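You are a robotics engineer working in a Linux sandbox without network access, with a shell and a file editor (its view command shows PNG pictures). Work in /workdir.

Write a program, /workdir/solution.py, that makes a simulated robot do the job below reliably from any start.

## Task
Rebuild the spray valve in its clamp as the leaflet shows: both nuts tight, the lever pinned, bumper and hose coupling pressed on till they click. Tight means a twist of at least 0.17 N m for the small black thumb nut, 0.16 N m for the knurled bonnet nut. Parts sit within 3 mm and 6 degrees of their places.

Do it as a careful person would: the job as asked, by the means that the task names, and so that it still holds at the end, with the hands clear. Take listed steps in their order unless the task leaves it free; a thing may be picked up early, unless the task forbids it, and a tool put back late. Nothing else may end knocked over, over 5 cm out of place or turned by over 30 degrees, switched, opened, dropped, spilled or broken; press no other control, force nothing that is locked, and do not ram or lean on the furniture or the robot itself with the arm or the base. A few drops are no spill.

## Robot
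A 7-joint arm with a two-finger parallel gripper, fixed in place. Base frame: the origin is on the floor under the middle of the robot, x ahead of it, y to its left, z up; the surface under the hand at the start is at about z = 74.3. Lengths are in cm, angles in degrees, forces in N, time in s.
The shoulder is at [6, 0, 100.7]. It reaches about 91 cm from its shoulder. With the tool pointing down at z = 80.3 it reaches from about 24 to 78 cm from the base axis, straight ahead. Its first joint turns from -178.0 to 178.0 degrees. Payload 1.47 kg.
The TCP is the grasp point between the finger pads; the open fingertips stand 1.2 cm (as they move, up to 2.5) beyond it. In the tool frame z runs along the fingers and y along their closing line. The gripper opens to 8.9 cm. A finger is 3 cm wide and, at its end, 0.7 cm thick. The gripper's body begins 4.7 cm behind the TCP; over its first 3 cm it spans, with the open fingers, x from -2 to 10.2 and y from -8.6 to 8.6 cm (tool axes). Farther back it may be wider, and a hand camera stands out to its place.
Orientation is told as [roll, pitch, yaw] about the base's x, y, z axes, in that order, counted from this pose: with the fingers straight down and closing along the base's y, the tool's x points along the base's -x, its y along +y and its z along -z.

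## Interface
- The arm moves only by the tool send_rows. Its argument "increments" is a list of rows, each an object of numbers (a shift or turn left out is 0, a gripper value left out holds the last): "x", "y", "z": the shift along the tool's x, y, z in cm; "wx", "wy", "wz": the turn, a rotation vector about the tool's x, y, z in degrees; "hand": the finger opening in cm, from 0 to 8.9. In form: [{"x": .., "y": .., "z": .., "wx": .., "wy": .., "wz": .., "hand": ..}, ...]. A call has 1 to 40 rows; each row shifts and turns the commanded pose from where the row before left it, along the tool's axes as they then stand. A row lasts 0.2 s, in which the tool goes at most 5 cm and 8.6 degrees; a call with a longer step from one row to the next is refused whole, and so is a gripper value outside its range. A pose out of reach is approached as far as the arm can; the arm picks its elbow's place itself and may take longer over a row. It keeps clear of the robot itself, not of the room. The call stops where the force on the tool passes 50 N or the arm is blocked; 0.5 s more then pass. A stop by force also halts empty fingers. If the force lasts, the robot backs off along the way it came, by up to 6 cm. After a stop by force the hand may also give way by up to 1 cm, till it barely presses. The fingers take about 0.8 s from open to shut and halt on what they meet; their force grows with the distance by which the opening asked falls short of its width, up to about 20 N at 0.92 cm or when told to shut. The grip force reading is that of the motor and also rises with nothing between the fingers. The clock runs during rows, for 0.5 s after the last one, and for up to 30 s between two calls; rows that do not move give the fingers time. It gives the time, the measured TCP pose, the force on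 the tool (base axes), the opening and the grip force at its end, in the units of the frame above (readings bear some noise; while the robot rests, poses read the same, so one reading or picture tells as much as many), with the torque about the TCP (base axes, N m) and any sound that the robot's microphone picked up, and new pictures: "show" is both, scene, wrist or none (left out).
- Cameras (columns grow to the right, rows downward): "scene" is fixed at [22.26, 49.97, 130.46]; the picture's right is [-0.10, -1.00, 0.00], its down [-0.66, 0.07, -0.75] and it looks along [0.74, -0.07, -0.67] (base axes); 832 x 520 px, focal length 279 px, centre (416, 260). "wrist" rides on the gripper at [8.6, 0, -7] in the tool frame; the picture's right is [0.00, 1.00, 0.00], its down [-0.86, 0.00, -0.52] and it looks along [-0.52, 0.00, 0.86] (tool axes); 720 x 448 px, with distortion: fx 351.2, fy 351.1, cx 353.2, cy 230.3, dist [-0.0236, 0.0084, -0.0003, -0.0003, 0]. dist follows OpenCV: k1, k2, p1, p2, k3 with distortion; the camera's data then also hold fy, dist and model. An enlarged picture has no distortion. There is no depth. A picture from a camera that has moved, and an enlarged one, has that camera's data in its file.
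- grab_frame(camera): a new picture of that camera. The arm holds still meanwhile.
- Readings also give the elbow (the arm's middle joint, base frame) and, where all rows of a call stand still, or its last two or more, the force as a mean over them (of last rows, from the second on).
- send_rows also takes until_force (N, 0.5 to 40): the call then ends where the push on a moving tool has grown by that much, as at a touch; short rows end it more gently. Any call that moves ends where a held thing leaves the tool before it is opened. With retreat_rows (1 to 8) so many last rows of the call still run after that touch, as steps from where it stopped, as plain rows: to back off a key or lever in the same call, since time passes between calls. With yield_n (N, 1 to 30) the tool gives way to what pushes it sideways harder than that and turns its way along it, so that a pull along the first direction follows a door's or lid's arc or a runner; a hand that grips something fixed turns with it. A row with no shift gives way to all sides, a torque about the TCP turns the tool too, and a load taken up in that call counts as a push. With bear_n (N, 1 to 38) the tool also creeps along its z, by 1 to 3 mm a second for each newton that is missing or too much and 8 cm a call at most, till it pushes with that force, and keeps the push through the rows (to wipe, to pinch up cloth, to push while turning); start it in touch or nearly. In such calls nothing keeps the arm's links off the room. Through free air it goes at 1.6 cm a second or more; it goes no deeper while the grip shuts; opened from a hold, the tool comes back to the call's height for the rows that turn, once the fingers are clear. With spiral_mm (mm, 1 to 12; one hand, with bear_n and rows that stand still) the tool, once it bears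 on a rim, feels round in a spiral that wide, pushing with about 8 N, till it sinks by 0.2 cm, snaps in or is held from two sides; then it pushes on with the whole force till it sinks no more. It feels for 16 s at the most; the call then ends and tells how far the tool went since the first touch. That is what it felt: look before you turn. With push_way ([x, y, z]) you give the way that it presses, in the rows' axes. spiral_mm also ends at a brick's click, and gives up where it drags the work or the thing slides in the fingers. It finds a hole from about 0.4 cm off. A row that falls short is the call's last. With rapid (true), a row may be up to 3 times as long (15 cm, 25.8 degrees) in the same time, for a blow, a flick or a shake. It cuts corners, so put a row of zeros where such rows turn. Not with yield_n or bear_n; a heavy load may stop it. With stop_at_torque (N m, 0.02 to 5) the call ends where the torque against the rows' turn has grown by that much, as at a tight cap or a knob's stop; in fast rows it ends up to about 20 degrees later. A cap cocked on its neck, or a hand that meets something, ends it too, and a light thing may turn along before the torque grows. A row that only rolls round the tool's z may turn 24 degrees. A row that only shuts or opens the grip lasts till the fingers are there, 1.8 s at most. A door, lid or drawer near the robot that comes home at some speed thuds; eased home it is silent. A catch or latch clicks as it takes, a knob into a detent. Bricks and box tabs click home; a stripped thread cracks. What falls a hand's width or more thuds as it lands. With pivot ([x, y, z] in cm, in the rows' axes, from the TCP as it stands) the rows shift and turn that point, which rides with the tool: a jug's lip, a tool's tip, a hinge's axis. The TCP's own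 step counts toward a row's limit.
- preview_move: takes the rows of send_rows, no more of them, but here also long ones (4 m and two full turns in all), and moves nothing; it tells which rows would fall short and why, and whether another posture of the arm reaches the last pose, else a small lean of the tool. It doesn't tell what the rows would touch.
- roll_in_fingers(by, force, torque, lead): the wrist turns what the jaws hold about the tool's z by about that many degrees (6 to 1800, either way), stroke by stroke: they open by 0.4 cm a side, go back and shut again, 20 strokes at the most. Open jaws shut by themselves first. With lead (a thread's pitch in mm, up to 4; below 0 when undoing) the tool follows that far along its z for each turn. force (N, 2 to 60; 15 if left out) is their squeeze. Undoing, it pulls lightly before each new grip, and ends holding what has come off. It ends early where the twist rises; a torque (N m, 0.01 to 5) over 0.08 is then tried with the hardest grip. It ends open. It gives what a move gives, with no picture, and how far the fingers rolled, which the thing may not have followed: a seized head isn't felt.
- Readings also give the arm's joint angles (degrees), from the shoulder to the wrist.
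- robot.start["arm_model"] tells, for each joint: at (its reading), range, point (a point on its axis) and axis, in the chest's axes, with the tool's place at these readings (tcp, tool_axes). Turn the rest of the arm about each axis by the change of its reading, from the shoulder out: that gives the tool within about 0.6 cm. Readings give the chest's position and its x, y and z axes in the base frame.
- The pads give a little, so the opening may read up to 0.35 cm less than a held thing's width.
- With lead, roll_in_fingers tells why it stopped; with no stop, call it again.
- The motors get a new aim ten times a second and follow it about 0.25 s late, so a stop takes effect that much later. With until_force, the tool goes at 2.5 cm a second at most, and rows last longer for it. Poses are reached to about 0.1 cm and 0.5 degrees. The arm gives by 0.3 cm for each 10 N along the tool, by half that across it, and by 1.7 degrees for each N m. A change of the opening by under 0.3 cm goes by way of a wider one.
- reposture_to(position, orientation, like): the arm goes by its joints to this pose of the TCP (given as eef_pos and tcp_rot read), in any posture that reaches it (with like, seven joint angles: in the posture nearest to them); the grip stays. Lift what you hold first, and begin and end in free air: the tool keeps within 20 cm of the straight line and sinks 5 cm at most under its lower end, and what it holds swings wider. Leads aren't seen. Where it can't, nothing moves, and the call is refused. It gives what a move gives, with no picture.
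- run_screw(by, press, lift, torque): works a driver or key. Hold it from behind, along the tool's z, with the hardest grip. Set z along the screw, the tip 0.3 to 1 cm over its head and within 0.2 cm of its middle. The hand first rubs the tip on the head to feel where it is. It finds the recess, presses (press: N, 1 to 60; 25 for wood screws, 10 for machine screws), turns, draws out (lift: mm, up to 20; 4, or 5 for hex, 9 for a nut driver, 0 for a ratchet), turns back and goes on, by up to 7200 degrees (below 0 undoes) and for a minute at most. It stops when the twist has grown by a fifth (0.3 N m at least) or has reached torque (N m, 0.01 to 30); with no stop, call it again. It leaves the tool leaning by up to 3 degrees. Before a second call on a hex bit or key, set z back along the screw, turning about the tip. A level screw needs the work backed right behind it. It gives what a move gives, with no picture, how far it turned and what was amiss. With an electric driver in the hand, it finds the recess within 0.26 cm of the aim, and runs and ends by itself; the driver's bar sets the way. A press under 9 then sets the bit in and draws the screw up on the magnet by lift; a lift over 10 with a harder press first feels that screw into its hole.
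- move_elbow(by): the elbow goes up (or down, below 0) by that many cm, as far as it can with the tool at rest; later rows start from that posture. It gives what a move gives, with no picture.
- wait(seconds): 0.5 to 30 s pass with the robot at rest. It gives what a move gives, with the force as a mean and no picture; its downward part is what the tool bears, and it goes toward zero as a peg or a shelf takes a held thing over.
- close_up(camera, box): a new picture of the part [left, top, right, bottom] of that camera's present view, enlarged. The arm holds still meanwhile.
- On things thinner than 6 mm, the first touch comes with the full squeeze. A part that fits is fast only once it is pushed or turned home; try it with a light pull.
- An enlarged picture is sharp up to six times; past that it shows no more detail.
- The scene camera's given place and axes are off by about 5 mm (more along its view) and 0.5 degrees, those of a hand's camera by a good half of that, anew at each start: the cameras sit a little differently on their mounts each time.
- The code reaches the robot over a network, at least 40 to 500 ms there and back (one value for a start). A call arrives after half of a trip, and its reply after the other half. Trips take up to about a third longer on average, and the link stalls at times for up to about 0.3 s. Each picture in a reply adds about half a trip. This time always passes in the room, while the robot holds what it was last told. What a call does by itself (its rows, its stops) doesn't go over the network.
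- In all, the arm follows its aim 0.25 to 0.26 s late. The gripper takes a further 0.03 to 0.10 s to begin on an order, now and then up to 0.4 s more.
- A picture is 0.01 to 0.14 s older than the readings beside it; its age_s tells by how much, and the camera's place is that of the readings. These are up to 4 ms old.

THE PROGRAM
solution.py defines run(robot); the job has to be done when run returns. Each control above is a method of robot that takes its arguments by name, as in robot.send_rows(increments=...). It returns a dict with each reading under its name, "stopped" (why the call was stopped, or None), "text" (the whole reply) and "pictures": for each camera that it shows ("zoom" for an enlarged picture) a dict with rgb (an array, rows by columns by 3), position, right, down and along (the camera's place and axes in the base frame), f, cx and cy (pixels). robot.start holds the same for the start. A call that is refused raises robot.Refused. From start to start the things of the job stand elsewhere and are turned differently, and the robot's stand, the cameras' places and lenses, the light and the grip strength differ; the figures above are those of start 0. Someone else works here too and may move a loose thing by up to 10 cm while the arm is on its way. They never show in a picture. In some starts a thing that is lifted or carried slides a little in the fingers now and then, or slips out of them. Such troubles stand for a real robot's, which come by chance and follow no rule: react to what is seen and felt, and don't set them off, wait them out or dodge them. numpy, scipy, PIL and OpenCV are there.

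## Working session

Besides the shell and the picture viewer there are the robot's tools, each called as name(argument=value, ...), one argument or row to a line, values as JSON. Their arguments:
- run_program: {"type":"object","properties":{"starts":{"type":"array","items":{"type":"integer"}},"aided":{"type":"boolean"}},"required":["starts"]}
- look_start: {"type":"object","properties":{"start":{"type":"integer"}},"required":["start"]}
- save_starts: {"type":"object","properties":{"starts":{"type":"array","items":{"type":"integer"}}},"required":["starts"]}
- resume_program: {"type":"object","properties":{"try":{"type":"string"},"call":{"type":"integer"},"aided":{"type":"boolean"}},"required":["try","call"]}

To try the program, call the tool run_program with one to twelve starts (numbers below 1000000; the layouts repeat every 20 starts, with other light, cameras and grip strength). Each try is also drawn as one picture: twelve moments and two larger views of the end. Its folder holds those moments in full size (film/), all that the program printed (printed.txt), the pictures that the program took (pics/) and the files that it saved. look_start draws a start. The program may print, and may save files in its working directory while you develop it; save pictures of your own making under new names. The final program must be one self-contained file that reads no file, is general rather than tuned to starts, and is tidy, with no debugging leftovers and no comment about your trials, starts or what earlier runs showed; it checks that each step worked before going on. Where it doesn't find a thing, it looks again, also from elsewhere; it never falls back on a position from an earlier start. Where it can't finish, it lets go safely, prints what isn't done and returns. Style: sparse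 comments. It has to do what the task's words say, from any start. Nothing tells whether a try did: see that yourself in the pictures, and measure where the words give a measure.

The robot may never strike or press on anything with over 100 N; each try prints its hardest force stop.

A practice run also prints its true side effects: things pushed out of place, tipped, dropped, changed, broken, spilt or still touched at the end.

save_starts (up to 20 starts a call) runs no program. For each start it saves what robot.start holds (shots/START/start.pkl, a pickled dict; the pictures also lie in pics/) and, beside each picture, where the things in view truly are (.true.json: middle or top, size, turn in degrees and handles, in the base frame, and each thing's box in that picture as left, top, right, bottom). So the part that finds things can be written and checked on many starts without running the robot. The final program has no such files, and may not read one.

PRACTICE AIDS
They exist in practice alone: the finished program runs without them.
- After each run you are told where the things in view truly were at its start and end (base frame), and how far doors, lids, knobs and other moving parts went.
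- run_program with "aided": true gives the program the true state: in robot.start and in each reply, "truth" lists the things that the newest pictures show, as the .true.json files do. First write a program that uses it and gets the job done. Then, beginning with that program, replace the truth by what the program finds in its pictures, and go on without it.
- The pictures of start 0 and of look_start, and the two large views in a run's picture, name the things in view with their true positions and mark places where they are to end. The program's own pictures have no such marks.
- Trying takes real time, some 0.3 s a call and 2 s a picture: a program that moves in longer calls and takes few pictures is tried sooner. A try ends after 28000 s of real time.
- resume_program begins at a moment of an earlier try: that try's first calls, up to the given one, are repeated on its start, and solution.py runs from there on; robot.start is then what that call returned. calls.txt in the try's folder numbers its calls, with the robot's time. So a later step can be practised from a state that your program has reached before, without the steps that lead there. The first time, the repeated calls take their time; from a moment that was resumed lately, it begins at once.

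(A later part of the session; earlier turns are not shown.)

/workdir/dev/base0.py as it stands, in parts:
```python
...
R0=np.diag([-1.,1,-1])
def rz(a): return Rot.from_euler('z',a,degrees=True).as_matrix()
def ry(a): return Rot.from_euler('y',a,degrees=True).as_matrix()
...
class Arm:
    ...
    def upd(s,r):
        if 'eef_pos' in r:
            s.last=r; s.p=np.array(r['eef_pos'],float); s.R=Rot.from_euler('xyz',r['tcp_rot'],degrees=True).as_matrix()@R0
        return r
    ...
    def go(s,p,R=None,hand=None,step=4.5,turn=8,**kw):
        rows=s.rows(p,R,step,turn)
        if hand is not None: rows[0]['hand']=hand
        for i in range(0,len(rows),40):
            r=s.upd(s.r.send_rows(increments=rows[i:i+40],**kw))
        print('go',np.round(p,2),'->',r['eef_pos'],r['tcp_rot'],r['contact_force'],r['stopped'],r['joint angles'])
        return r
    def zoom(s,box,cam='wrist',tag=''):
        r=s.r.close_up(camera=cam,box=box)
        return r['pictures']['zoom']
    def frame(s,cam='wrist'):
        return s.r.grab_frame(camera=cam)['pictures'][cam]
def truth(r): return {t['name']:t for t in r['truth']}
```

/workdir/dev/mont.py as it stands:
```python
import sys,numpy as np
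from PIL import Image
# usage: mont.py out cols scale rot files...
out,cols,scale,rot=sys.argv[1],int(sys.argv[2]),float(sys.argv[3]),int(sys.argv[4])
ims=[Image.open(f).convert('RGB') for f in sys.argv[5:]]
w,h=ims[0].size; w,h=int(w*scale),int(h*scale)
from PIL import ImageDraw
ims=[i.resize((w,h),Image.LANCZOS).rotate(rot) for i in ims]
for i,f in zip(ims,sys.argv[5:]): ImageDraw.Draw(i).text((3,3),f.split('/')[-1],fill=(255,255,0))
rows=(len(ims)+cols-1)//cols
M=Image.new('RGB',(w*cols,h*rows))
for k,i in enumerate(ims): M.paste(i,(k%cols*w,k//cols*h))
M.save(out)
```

View /workdir/pics/m.png

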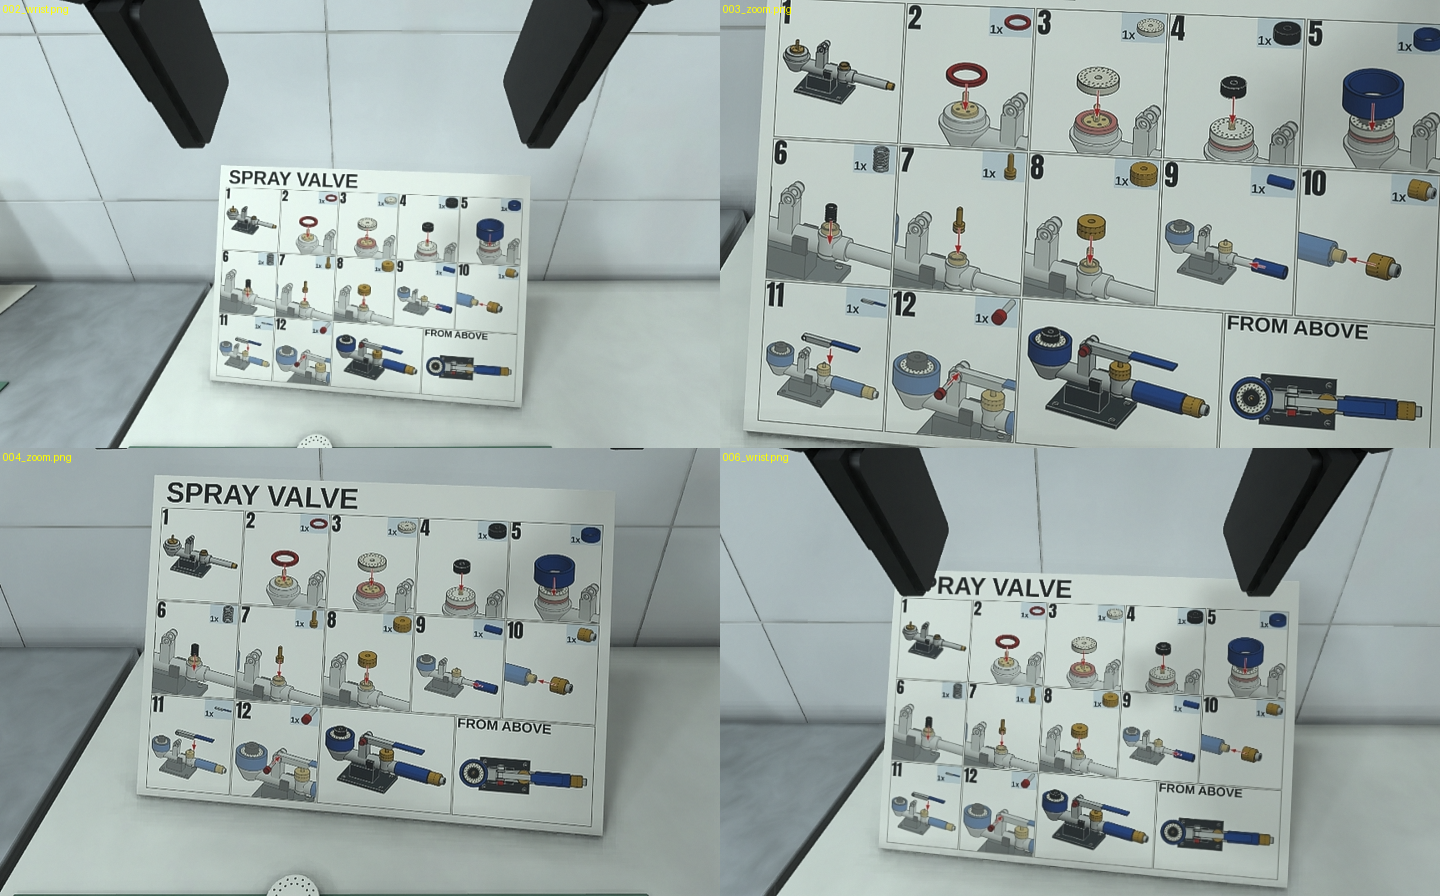

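```bash
cd /workdir; P=runs/004_start6/pics; python3 dev/mont.py pics/m.png 3 0.95 180 $P/015_zoom.png $P/012_zoom.png $P/009_zoom.png $P/014_zoom.png $P/011_zoom.png $P/008_zoom.png $P/013_zoom.png $P/010_zoom.png $P/007_zoom.png
```

```text
(no output)
```

View /workdir/pics/m.png

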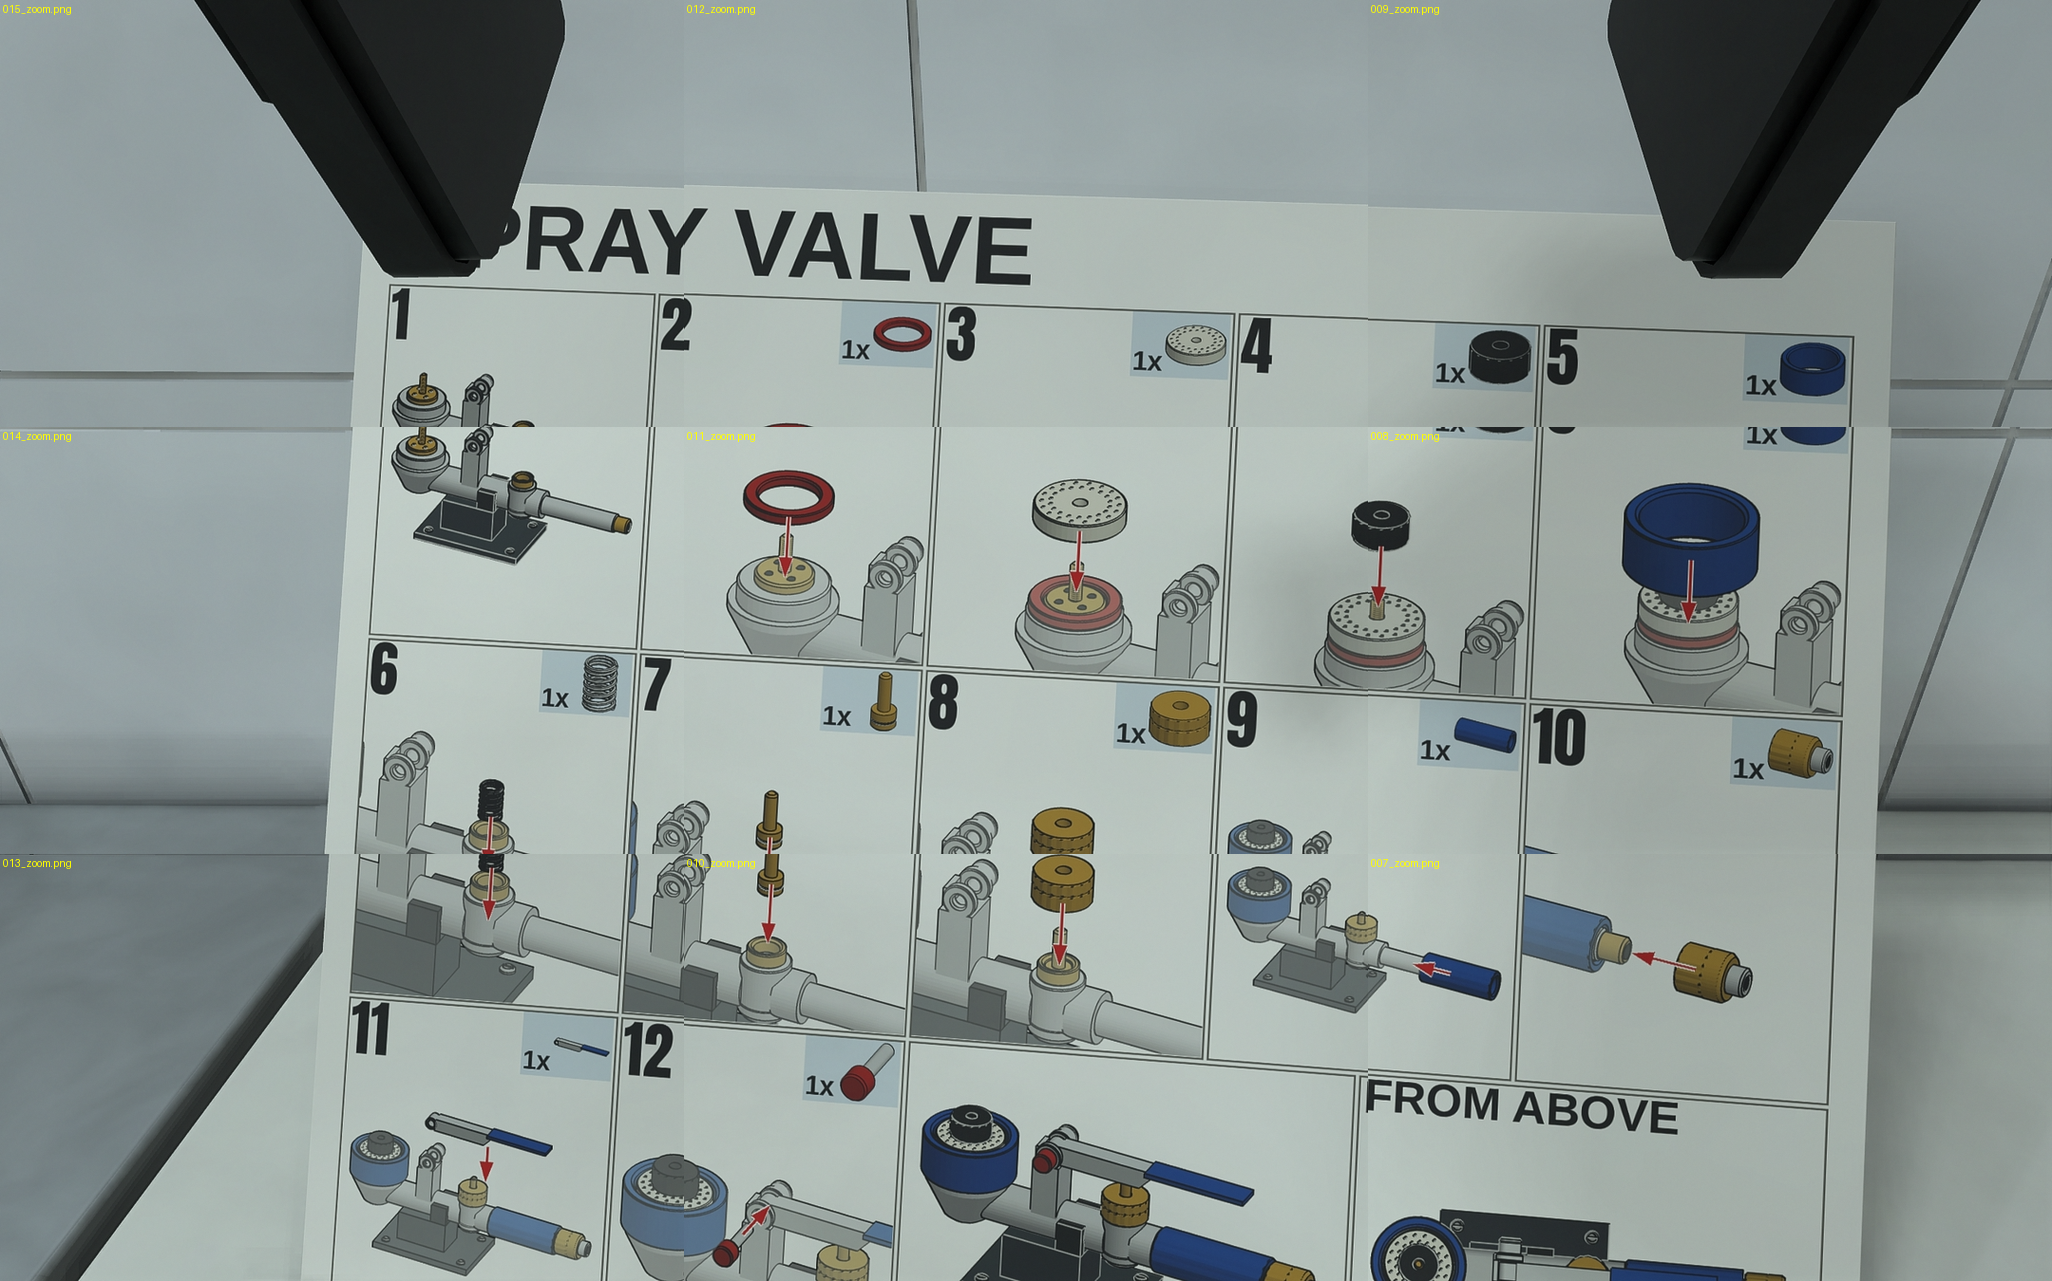

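```bash
cd /workdir/dev; cat >> base0.py <<'E'
CP=np.array([8.6,0,-7.]); CA=np.array([-0.5165,0,0.8563])
def cam_pose(target,dist,R):
    return np.asarray(target)-R@CA*dist-R@CP
def proj(pic,P):
    d=np.asarray(P,float)-pic['position']; z=d@pic['along']
    return np.stack([pic['cx']+pic['f']*(d@pic['right'])/z, pic['cy']+pic.get('fy',pic['f'])*(d@pic['down'])/z],-1)
def zoom_at(a,fr,P,half):
    c=proj(fr,P); h=half*fr['f']/np.linalg.norm(P-fr['position']); 
    return a.zoom([float(c[0]-h*1.607),float(c[1]-h),float(c[0]+h*1.607),float(c[1]+h)])
E
cat > e2.py <<'E'
def run(robot):
    a=Arm(robot)
    T=truth(robot.start); sl=T['grip sleeve']
    M=rz(sl['yaw']); o=np.array([*sl['centre'][:2],74.3])
    W=lambda u,v,z: o+M@np.array([u,v,z],float)
    for tgt,d,R in [(W(10,21,6),24,ry(31)),(W(10,21,6),22,ry(0)),(W(10,21,6),24,ry(-35)),(W(10,21,6),24,rz(70)@ry(-10)),(W(10,21,6),24,rz(-70)@ry(-10))]:
        R=M@R@R0
        a.go(cam_pose(tgt,d,R)+[0,0,8],R)
        a.go(cam_pose(tgt,d,R),R)
        robot.wait(seconds=0.5)
        fr=a.frame()
        for v in (30,23,16,10):
            zoom_at(a,fr,W(10,v,7),3.5)
        a.go(cam_pose(tgt,d,R)+[0,0,8],R)
E
cat base0.py e2.py > ../solution.py
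```

```text
(no output)
```

run_program(
  starts=[6],
  aided=true,
)

```text
start 6: the program ran to its end; ended at 31 s after 45 calls; force stops 0; side effects: none; picture: runs/005_start6/film.png
truly, at the start (base frame, cm): face gasket middle [46.7, -8.4, 74.5], turned -73.0 degrees; spray face middle [67.8, -19.6, 74.7], turned 119.0 degrees; valve spring middle [55.6, 3.3, 74.9], turned 146.0 degrees; valve stem middle [32.6, -39.2, 75.4], turned 161.0 degrees; grip sleeve middle [48.4, -42.0, 75.6], turned 0.0 degrees; squeeze lever middle [51.7, -27.6, 74.9], turned 67.0 degrees; pivot pin middle [43.6, -33.5, 76.1], turned -90.0 degrees; small black thumb nut middle [34.5, -9.3, 74.6], turned -19.0 degrees; rubber bumper middle [61.8, -1.8, 75.5], turned 18.0 degrees; knurled bonnet nut middle [52.4, -58.5, 74.7], turned 127.0 degrees; hose coupling middle [41.0, -42.9, 75.5], turned 180.0 degrees
truly, at the end (base frame, cm): face gasket middle [46.7, -8.4, 74.5], turned -73.0 degrees; spray face middle [67.8, -19.6, 74.7], turned 119.0 degrees; valve spring middle [55.6, 3.3, 74.9], turned 146.0 degrees; valve stem middle [32.6, -39.2, 75.4], turned 161.0 degrees; grip sleeve middle [48.4, -42.0, 75.6], turned 0.0 degrees; squeeze lever middle [51.7, -27.6, 74.9], turned 67.0 degrees; pivot pin middle [43.6, -33.5, 76.1], turned -90.0 degrees; rubber bumper middle [61.8, -1.8, 75.5], turned 18.0 degrees; knurled bonnet nut middle [52.4, -58.5, 74.7], turned 127.0 degrees; hose coupling middle [41.0, -42.9, 75.5], turned 180.0 degrees; spray valve leaflet middle [85.1, -25.6, 87.3], turned -96.0 degrees
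go [ 62.13 -21.   101.87] -> [56.93, -22.88, 104.01] [0.2, 24.1, 0.0] [-0.5, 1.0, 0.4] None [-17.0, 53.8, -13.5, 23.1, 0.4, 125.7, 153.1]
go [ 62.13 -21.    93.87] -> [57.59, -22.54, 102.31] [-0.3, 25.1, -0.2] [0.5, 0.3, -1.0] None [-16.4, 56.3, -13.7, 21.6, 0.4, 125.5, 153.9]
go [ 62.13 -21.   101.87] -> [57.65, -22.46, 102.16] [-0.2, 25.1, -0.2] [-0.1, -0.6, 0.0] None [-16.3, 56.3, -13.7, 21.9, 0.5, 125.3, 154.1]
go [ 55.64 -21.   100.14] -> [55.69, -20.99, 100.21] [0.0, 0.2, 0.1] [-1.0, 0.0, -0.2] None [-7.3, 13.0, -17.6, 95.6, 4.0, 72.2, 154.2]
go [ 55.64 -21.    92.14] -> [55.48, -21.07, 92.06] [0.0, 0.1, 0.1] [-0.7, -0.2, 1.3] None [-7.3, 16.0, -17.4, 105.3, 5.4, 59.6, 153.1]
go [ 55.64 -21.   100.14] -> [55.56, -20.93, 100.13] [-0.1, -0.3, 0.2] [-0.4, 0.0, -1.2] None [-6.8, 12.3, -18.0, 96.7, 4.0, 71.3, 154.1]
go [ 47.52 -21.    97.22] -> [47.64, -20.91, 97.33] [0.2, -35.2, -0.4] [0.4, -1.1, 1.0] None [-4.6, -19.1, -25.0, 146.1, 24.7, 22.3, 129.2]
go [ 47.52 -21.    89.22] -> [47.6, -21.07, 89.04] [0.1, -34.6, 0.1] [0.8, 0.9, -0.9] None [12.7, -7.7, -39.1, 147.2, 54.5, 13.0, 101.5]
go [ 47.52 -21.    97.22] -> [47.42, -20.92, 97.46] [-0.2, -35.2, 0.1] [-1.0, -0.3, -0.1] None [-5.0, -19.6, -24.9, 146.4, 23.9, 22.4, 129.4]
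go [ 56.32 -26.72 100.99] -> [56.33, -26.89, 100.84] [-0.1, -10.0, 69.9] [-0.6, -0.3, -0.3] None [-7.1, 23.1, -32.0, 83.2, 21.9, 80.6, 68.5]
go [ 56.32 -26.72  92.99] -> [56.27, -26.77, 93.0] [0.2, -10.2, 70.3] [-0.5, -0.1, 0.0] None [-4.7, 26.1, -33.4, 92.7, 25.4, 70.2, 64.2]
go [ 56.32 -26.72 100.99] -> [56.21, -26.53, 100.94] [-0.2, -9.9, 69.7] [-0.2, 0.2, -0.7] None [-4.9, 22.8, -34.4, 84.2, 22.5, 80.4, 68.4]
go [ 56.32 -15.28 100.99] -> [56.57, -16.07, 101.02] [-0.5, -10.2, -58.1] [0.4, -0.9, 0.0] None [34.9, 95.9, -131.2, 99.7, 89.7, 121.3, 175.5]
go [ 56.32 -15.28  92.99] -> [56.54, -16.22, 100.85] [-0.4, -10.1, -58.2] [-0.2, -0.4, 0.3] None [33.9, 96.9, -132.1, 99.8, 90.9, 122.5, 175.4]
go [ 56.32 -15.28 100.99] -> [56.54, -16.21, 100.85] [-0.4, -10.0, -58.2] [0.2, -0.7, -0.1] None [33.9, 96.8, -132.1, 99.8, 90.8, 122.5, 175.4]
```

```bash
cd /workdir; P=runs/005_start6/pics; ls $P/*.png | tr '\n' ' '; python3 dev/mont.py pics/m.png 3 0.9 180 $P/0*_wrist.png
```

```text
runs/005_start6/pics/000_scene.png runs/005_start6/pics/000_wrist.png runs/005_start6/pics/004_wrist.png runs/005_start6/pics/005_zoom.png runs/005_start6/pics/006_zoom.png runs/005_start6/pics/007_zoom.png runs/005_start6/pics/008_zoom.png runs/005_start6/pics/014_wrist.png runs/005_start6/pics/015_zoom.png runs/005_start6/pics/016_zoom.png runs/005_start6/pics/017_zoom.png runs/005_start6/pics/018_zoom.png runs/005_start6/pics/024_wrist.png runs/005_start6/pics/025_zoom.png runs/005_start6/pics/026_zoom.png runs/005_start6/pics/027_zoom.png runs/005_start6/pics/028_zoom.png runs/005_start6/pics/034_wrist.png runs/005_start6/pics/035_zoom.png runs/005_start6/pics/036_zoom.png runs/005_start6/pics/038_zoom.png runs/005_start6/pics/039_zoom.png runs/005_start6/pics/045_wrist.png runs/005_start6/pics/046_zoom.png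 runs/005_start6/pics/047_zoom.png runs/005_start6/pics/048_zoom.png runs/005_start6/pics/049_zoom.png 
```

View /workdir/pics/m.png

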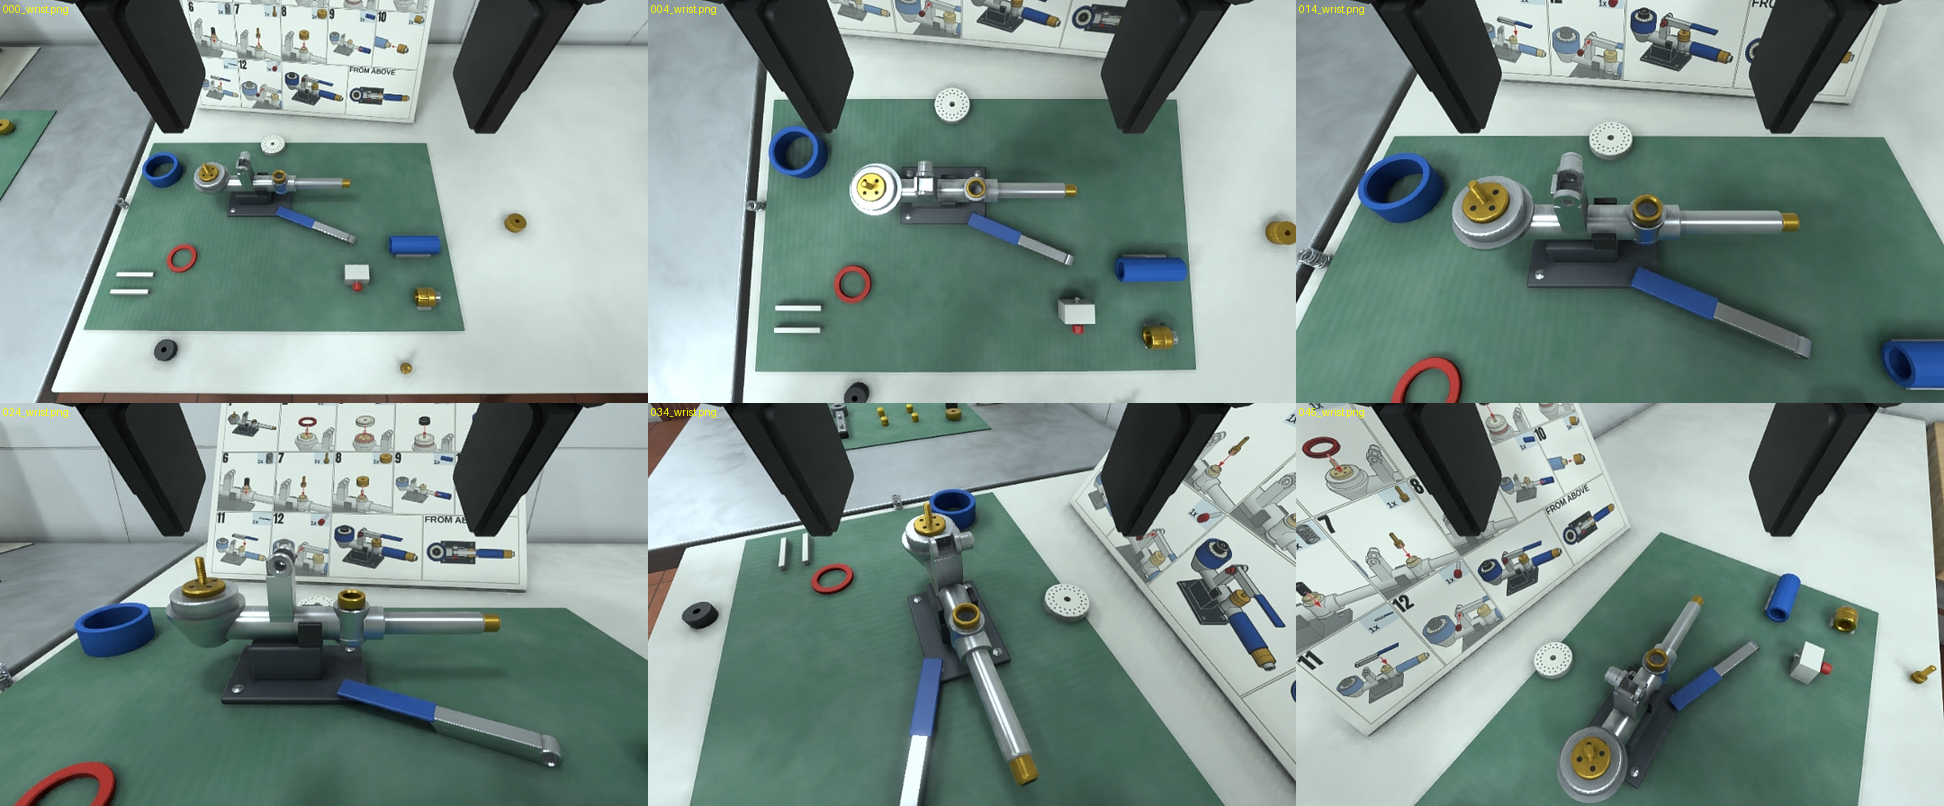

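```bash
cd /workdir; P=runs/005_start6/pics; python3 dev/mont.py pics/m.png 3 0.9 180 $P/00[5-7]_zoom.png $P/01[5-7]_zoom.png $P/02[5-7]_zoom.png $P/03[568]_zoom.png
```

```text
(no output)
```

View /workdir/pics/m.png

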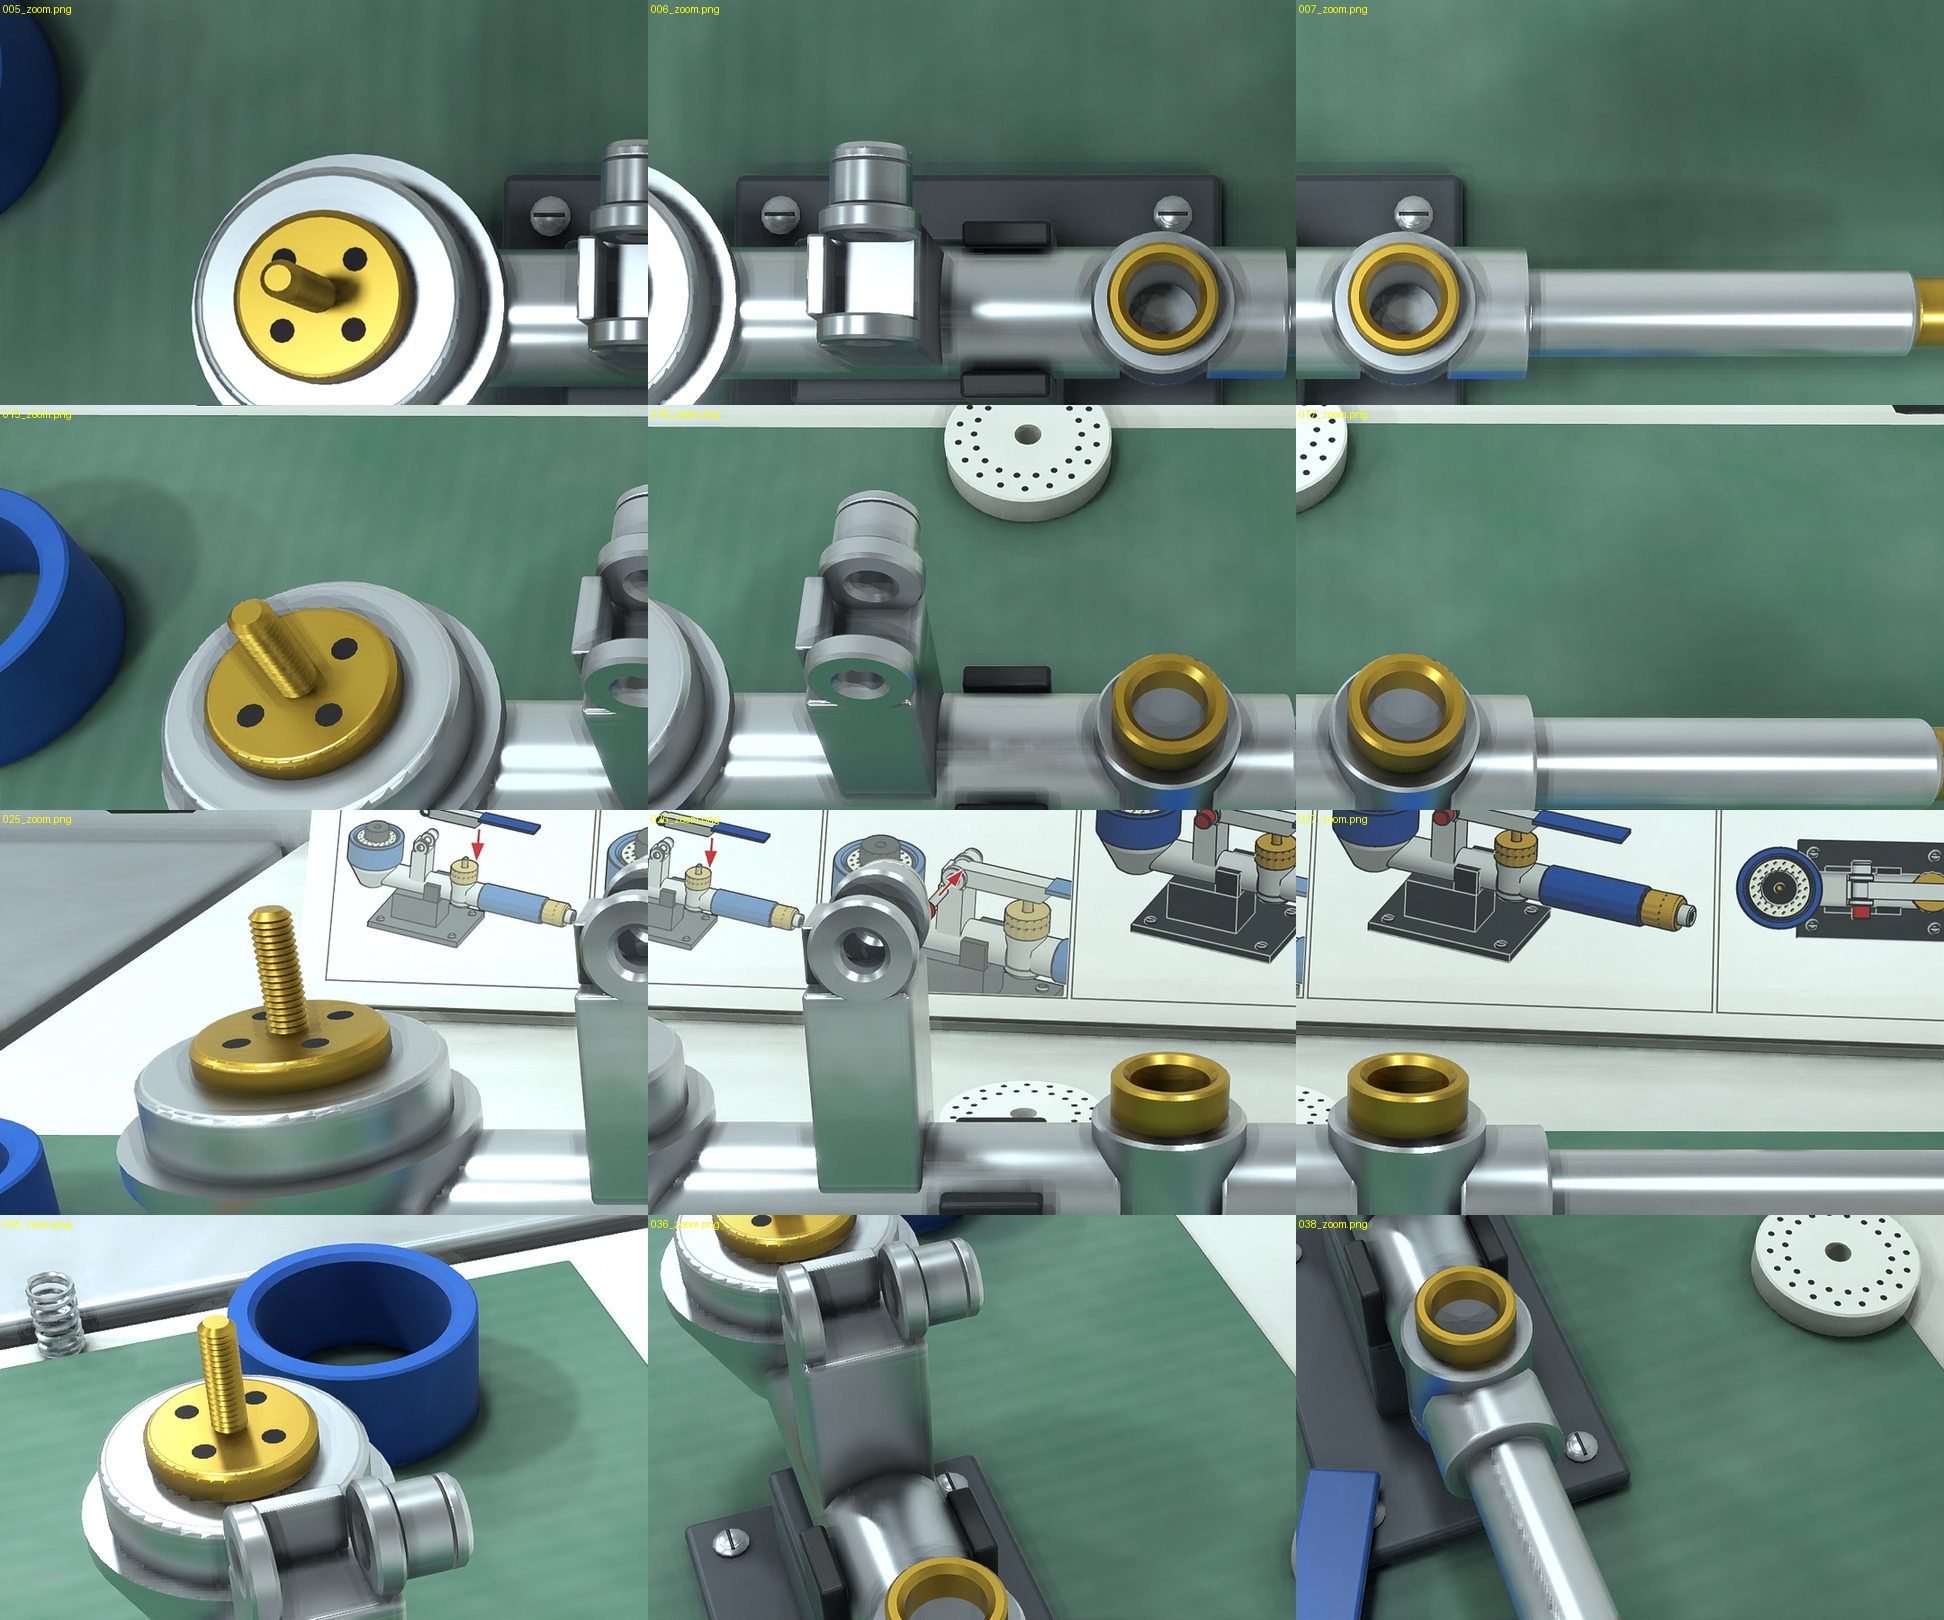

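```bash
cd /workdir/dev; cat > e3.py <<'E'
def run(robot):
    a=Arm(robot)
    T=truth(robot.start); sl=T['grip sleeve']
    M=rz(sl['yaw']); o=np.array([*sl['centre'][:2],74.3])
    W=lambda u,v,z: o+M@np.array([u,v,z],float)
    def pr(tag,r):
        a.upd(r); print(tag,r['time'],r['eef_pos'],r['tcp_rot'],r['contact_force'],r['moment'],r['grip_width'],r['gripper_force'])
    R=rz(30)@R0
    P=W(0,20,14)
    a.go(P,R)
    print(a.last['text'])
    for i in range(3): pr('wait',robot.wait(seconds=0.5))
    for i in range(2): pr('zero',robot.send_rows(increments=[{}]))
    for i in range(3):
        a.go(P,R)
    for i in range(6): pr('x.02',robot.send_rows(increments=[{'x':0.02}]))
    for i in range(6): pr('x-.02',robot.send_rows(increments=[{'x':-0.02}]))
    for i in range(3): pr('y.1',robot.send_rows(increments=[{'y':0.1}]))
    for i in range(3): pr('y-.1',robot.send_rows(increments=[{'y':-0.1}]))
    for i in range(3): pr('z1',robot.send_rows(increments=[{'z':0.25}]*4))
    for i in range(3): pr('z-1',robot.send_rows(increments=[{'z':-1}]))
    for i in range(3): pr('z1',robot.send_rows(increments=[{'z':1},{},{}]))
    pr('z-3',robot.send_rows(increments=[{'z':-3},{},{}]))
    for i in range(2): pr('wz',robot.send_rows(increments=[{'wz':-20},{},{}]))
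    for i in range(2): pr('wz',robot.send_rows(increments=[{'wz':20},{},{}]))
    for h in (6,4,2,1,0,1,1.2,1.4,2,8.9): pr('hand%g'%h,robot.send_rows(increments=[{'hand':h}]))
    print(robot.preview_move(increments=[{'x':-40}]))
    print(robot.preview_move(increments=[{'x':-4}]))
E
cat base0.py e3.py > ../solution.py
```

```text
(no output)
```

run_program(
  starts=[6],
  aided=true,
)

```text
start 6: the program ran to its end; ended at 52 s after 53 calls; force stops 0; side effects: none; picture: runs/006_start6/film.png
truly, at the start (base frame, cm): face gasket middle [46.7, -8.4, 74.5], turned -73.0 degrees; spray face middle [67.8, -19.6, 74.7], turned 119.0 degrees; valve spring middle [55.6, 3.3, 74.9], turned 146.0 degrees; valve stem middle [32.6, -39.2, 75.4], turned 161.0 degrees; grip sleeve middle [48.4, -42.0, 75.6], turned 0.0 degrees; squeeze lever middle [51.7, -27.6, 74.9], turned 67.0 degrees; pivot pin middle [43.6, -33.5, 76.1], turned -90.0 degrees; small black thumb nut middle [34.5, -9.3, 74.6], turned -19.0 degrees; rubber bumper middle [61.8, -1.8, 75.5], turned 18.0 degrees; knurled bonnet nut middle [52.4, -58.5, 74.7], turned 127.0 degrees; hose coupling middle [41.0, -42.9, 75.5], turned 180.0 degrees
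truly, at the end (base frame, cm): face gasket middle [46.7, -8.4, 74.5], turned -73.0 degrees; spray face middle [67.8, -19.6, 74.7], turned 119.0 degrees; valve spring middle [55.6, 3.3, 74.9], turned 146.0 degrees; valve stem middle [32.6, -39.2, 75.4], turned 161.0 degrees; grip sleeve middle [48.4, -42.0, 75.6], turned 0.0 degrees; squeeze lever middle [51.7, -27.6, 74.9], turned 67.0 degrees; pivot pin middle [43.6, -33.5, 76.1], turned -90.0 degrees; small black thumb nut middle [34.5, -9.3, 74.6], turned -19.0 degrees; rubber bumper middle [61.8, -1.8, 75.5], turned 18.0 degrees; knurled bonnet nut middle [52.4, -58.5, 74.7], turned 127.0 degrees; hose coupling middle [41.0, -42.9, 75.5], turned 180.0 degrees; spray valve leaflet middle [85.1, -25.6, 87.3], turned -96.0 degrees
tilt': 90, 'foot_top_z': [75.4, 76.7]}, {'name': 'small black thumb nut', 'centre': [34.5, -9.3, 74.6], 'size': [2.5, 2.5, 1.2], 'yaw': -19.0, 'tilt': 0, 'foot_top_z': [74.0, 75.2]}, {'name': 'rubber bumper', 'centre': [61.8, -1.8, 75.5], 'size': [5.7, 5.7, 2.5], 'yaw': 18.0, 'tilt': 0, 'foot_top_z': [74.3, 76.8]}, {'name': 'knurled bonnet nut', 'centre': [52.4, -58.5, 74.7], 'size': [2.8, 2.8, 1.4], 'yaw': 127.0, 'tilt': 0, 'foot_top_z': [74.0, 75.4]}, {'name': 'hose coupling', 'centre': [41.0, -42.9, 75.5], 'size': [2.4, 2.4, 3.1], 'yaw': 180.0, 'tilt': 90, 'foot_top_z': [74.3, 76.7]}, {'name': 'spray valve leaflet', 'centre': [85.1, -25.6, 87.3], 'size': [42.0, 19.3, 26.5], 'yaw': -96.0, 'tilt': 0, 'foot_top_z': [74.0, 100.5]}], 'pictures': {}}
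{'stopped': None, 'text': 'every row is in reach', 'every row is in reach': '', 'truth': [{'name': 'face gasket', 'centre': [46.7, -8.4, 74.5], 'size': [4.2, 4.2, 0.5], 'yaw': -73.0, 'tilt': 0, 'foot_top_z': [74.3, 74.8]}, {'name': 'spray face', 'centre': [67.8, -19.6, 74.7], 'size': [4.2, 4.2, 0.9], 'yaw': 119.0, 'tilt': 0, 'foot_top_z': [74.3, 75.2]}, {'name': 'valve spring', 'centre': [55.6, 3.3, 74.9], 'size': [1.2, 1.2, 1.8], 'yaw': 146.0, 'tilt': 0, 'foot_top_z': [74.0, 75.8]}, {'name': 'valve stem', 'centre': [32.6, -39.2, 75.4], 'size': [1.2, 1.2, 2.8], 'yaw': 161.0, 'tilt': 0, 'foot_top_z': [74.0, 76.8]}, {'name': 'grip sleeve', 'centre': [48.4, -42.0, 75.6], 'size': [2.7, 2.7, 6.8], 'yaw': 0.0, 'tilt': 90, 'foot_top_z': [74.3, 77.0]}, {'name': 'squeeze lever', 'centre': [51.7, -27.6, 74.9], 'size': [12.8, 1.6, 1.2], 'yaw': 67.0, 'tilt': 0, 'foot_top_z': [74.3, 75.5]}, {'name': 'pivot pin', 'centre': [43.6, -33.5, 76.1], 'size': [1.2, 1.2, 3.7], 'yaw': -90.0, 'tilt': 90, 'foot_top_z': [75.4, 76.7]}, {'name': 'small black thumb nut', 'centre': [34.5, -9.3, 74.6], 'size': [2.5, 2.5, 1.2], 'yaw': -19.0, 'tilt': 0, 'foot_top_z': [74.0, 75.2]}, {'name': 'rubber bumper', 'centre': [61.8, -1.8, 75.5], 'size': [5.7, 5.7, 2.5], 'yaw': 18.0, 'tilt': 0, 'foot_top_z': [74.3, 76.8]}, {'name': 'knurled bonnet nut', 'centre': [52.4, -58.5, 74.7], 'size': [2.8, 2.8, 1.4], 'yaw': 127.0, 'tilt': 0, 'foot_top_z': [74.0, 75.4]}, {'name': 'hose coupling', 'centre': [41.0, -42.9, 75.5], 'size': [2.4, 2.4, 3.1], 'yaw': 180.0, 'tilt': 90, 'foot_top_z': [74.3, 76.7]}, {'name': 'spray valve leaflet', 'centre': [85.1, -25.6, 87.3], 'size': [42.0, 19.3, 26.5], 'yaw': -96.0, 'tilt': 0, 'foot_top_z': [74.0, 100.5]}], 'pictures': {}}
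```

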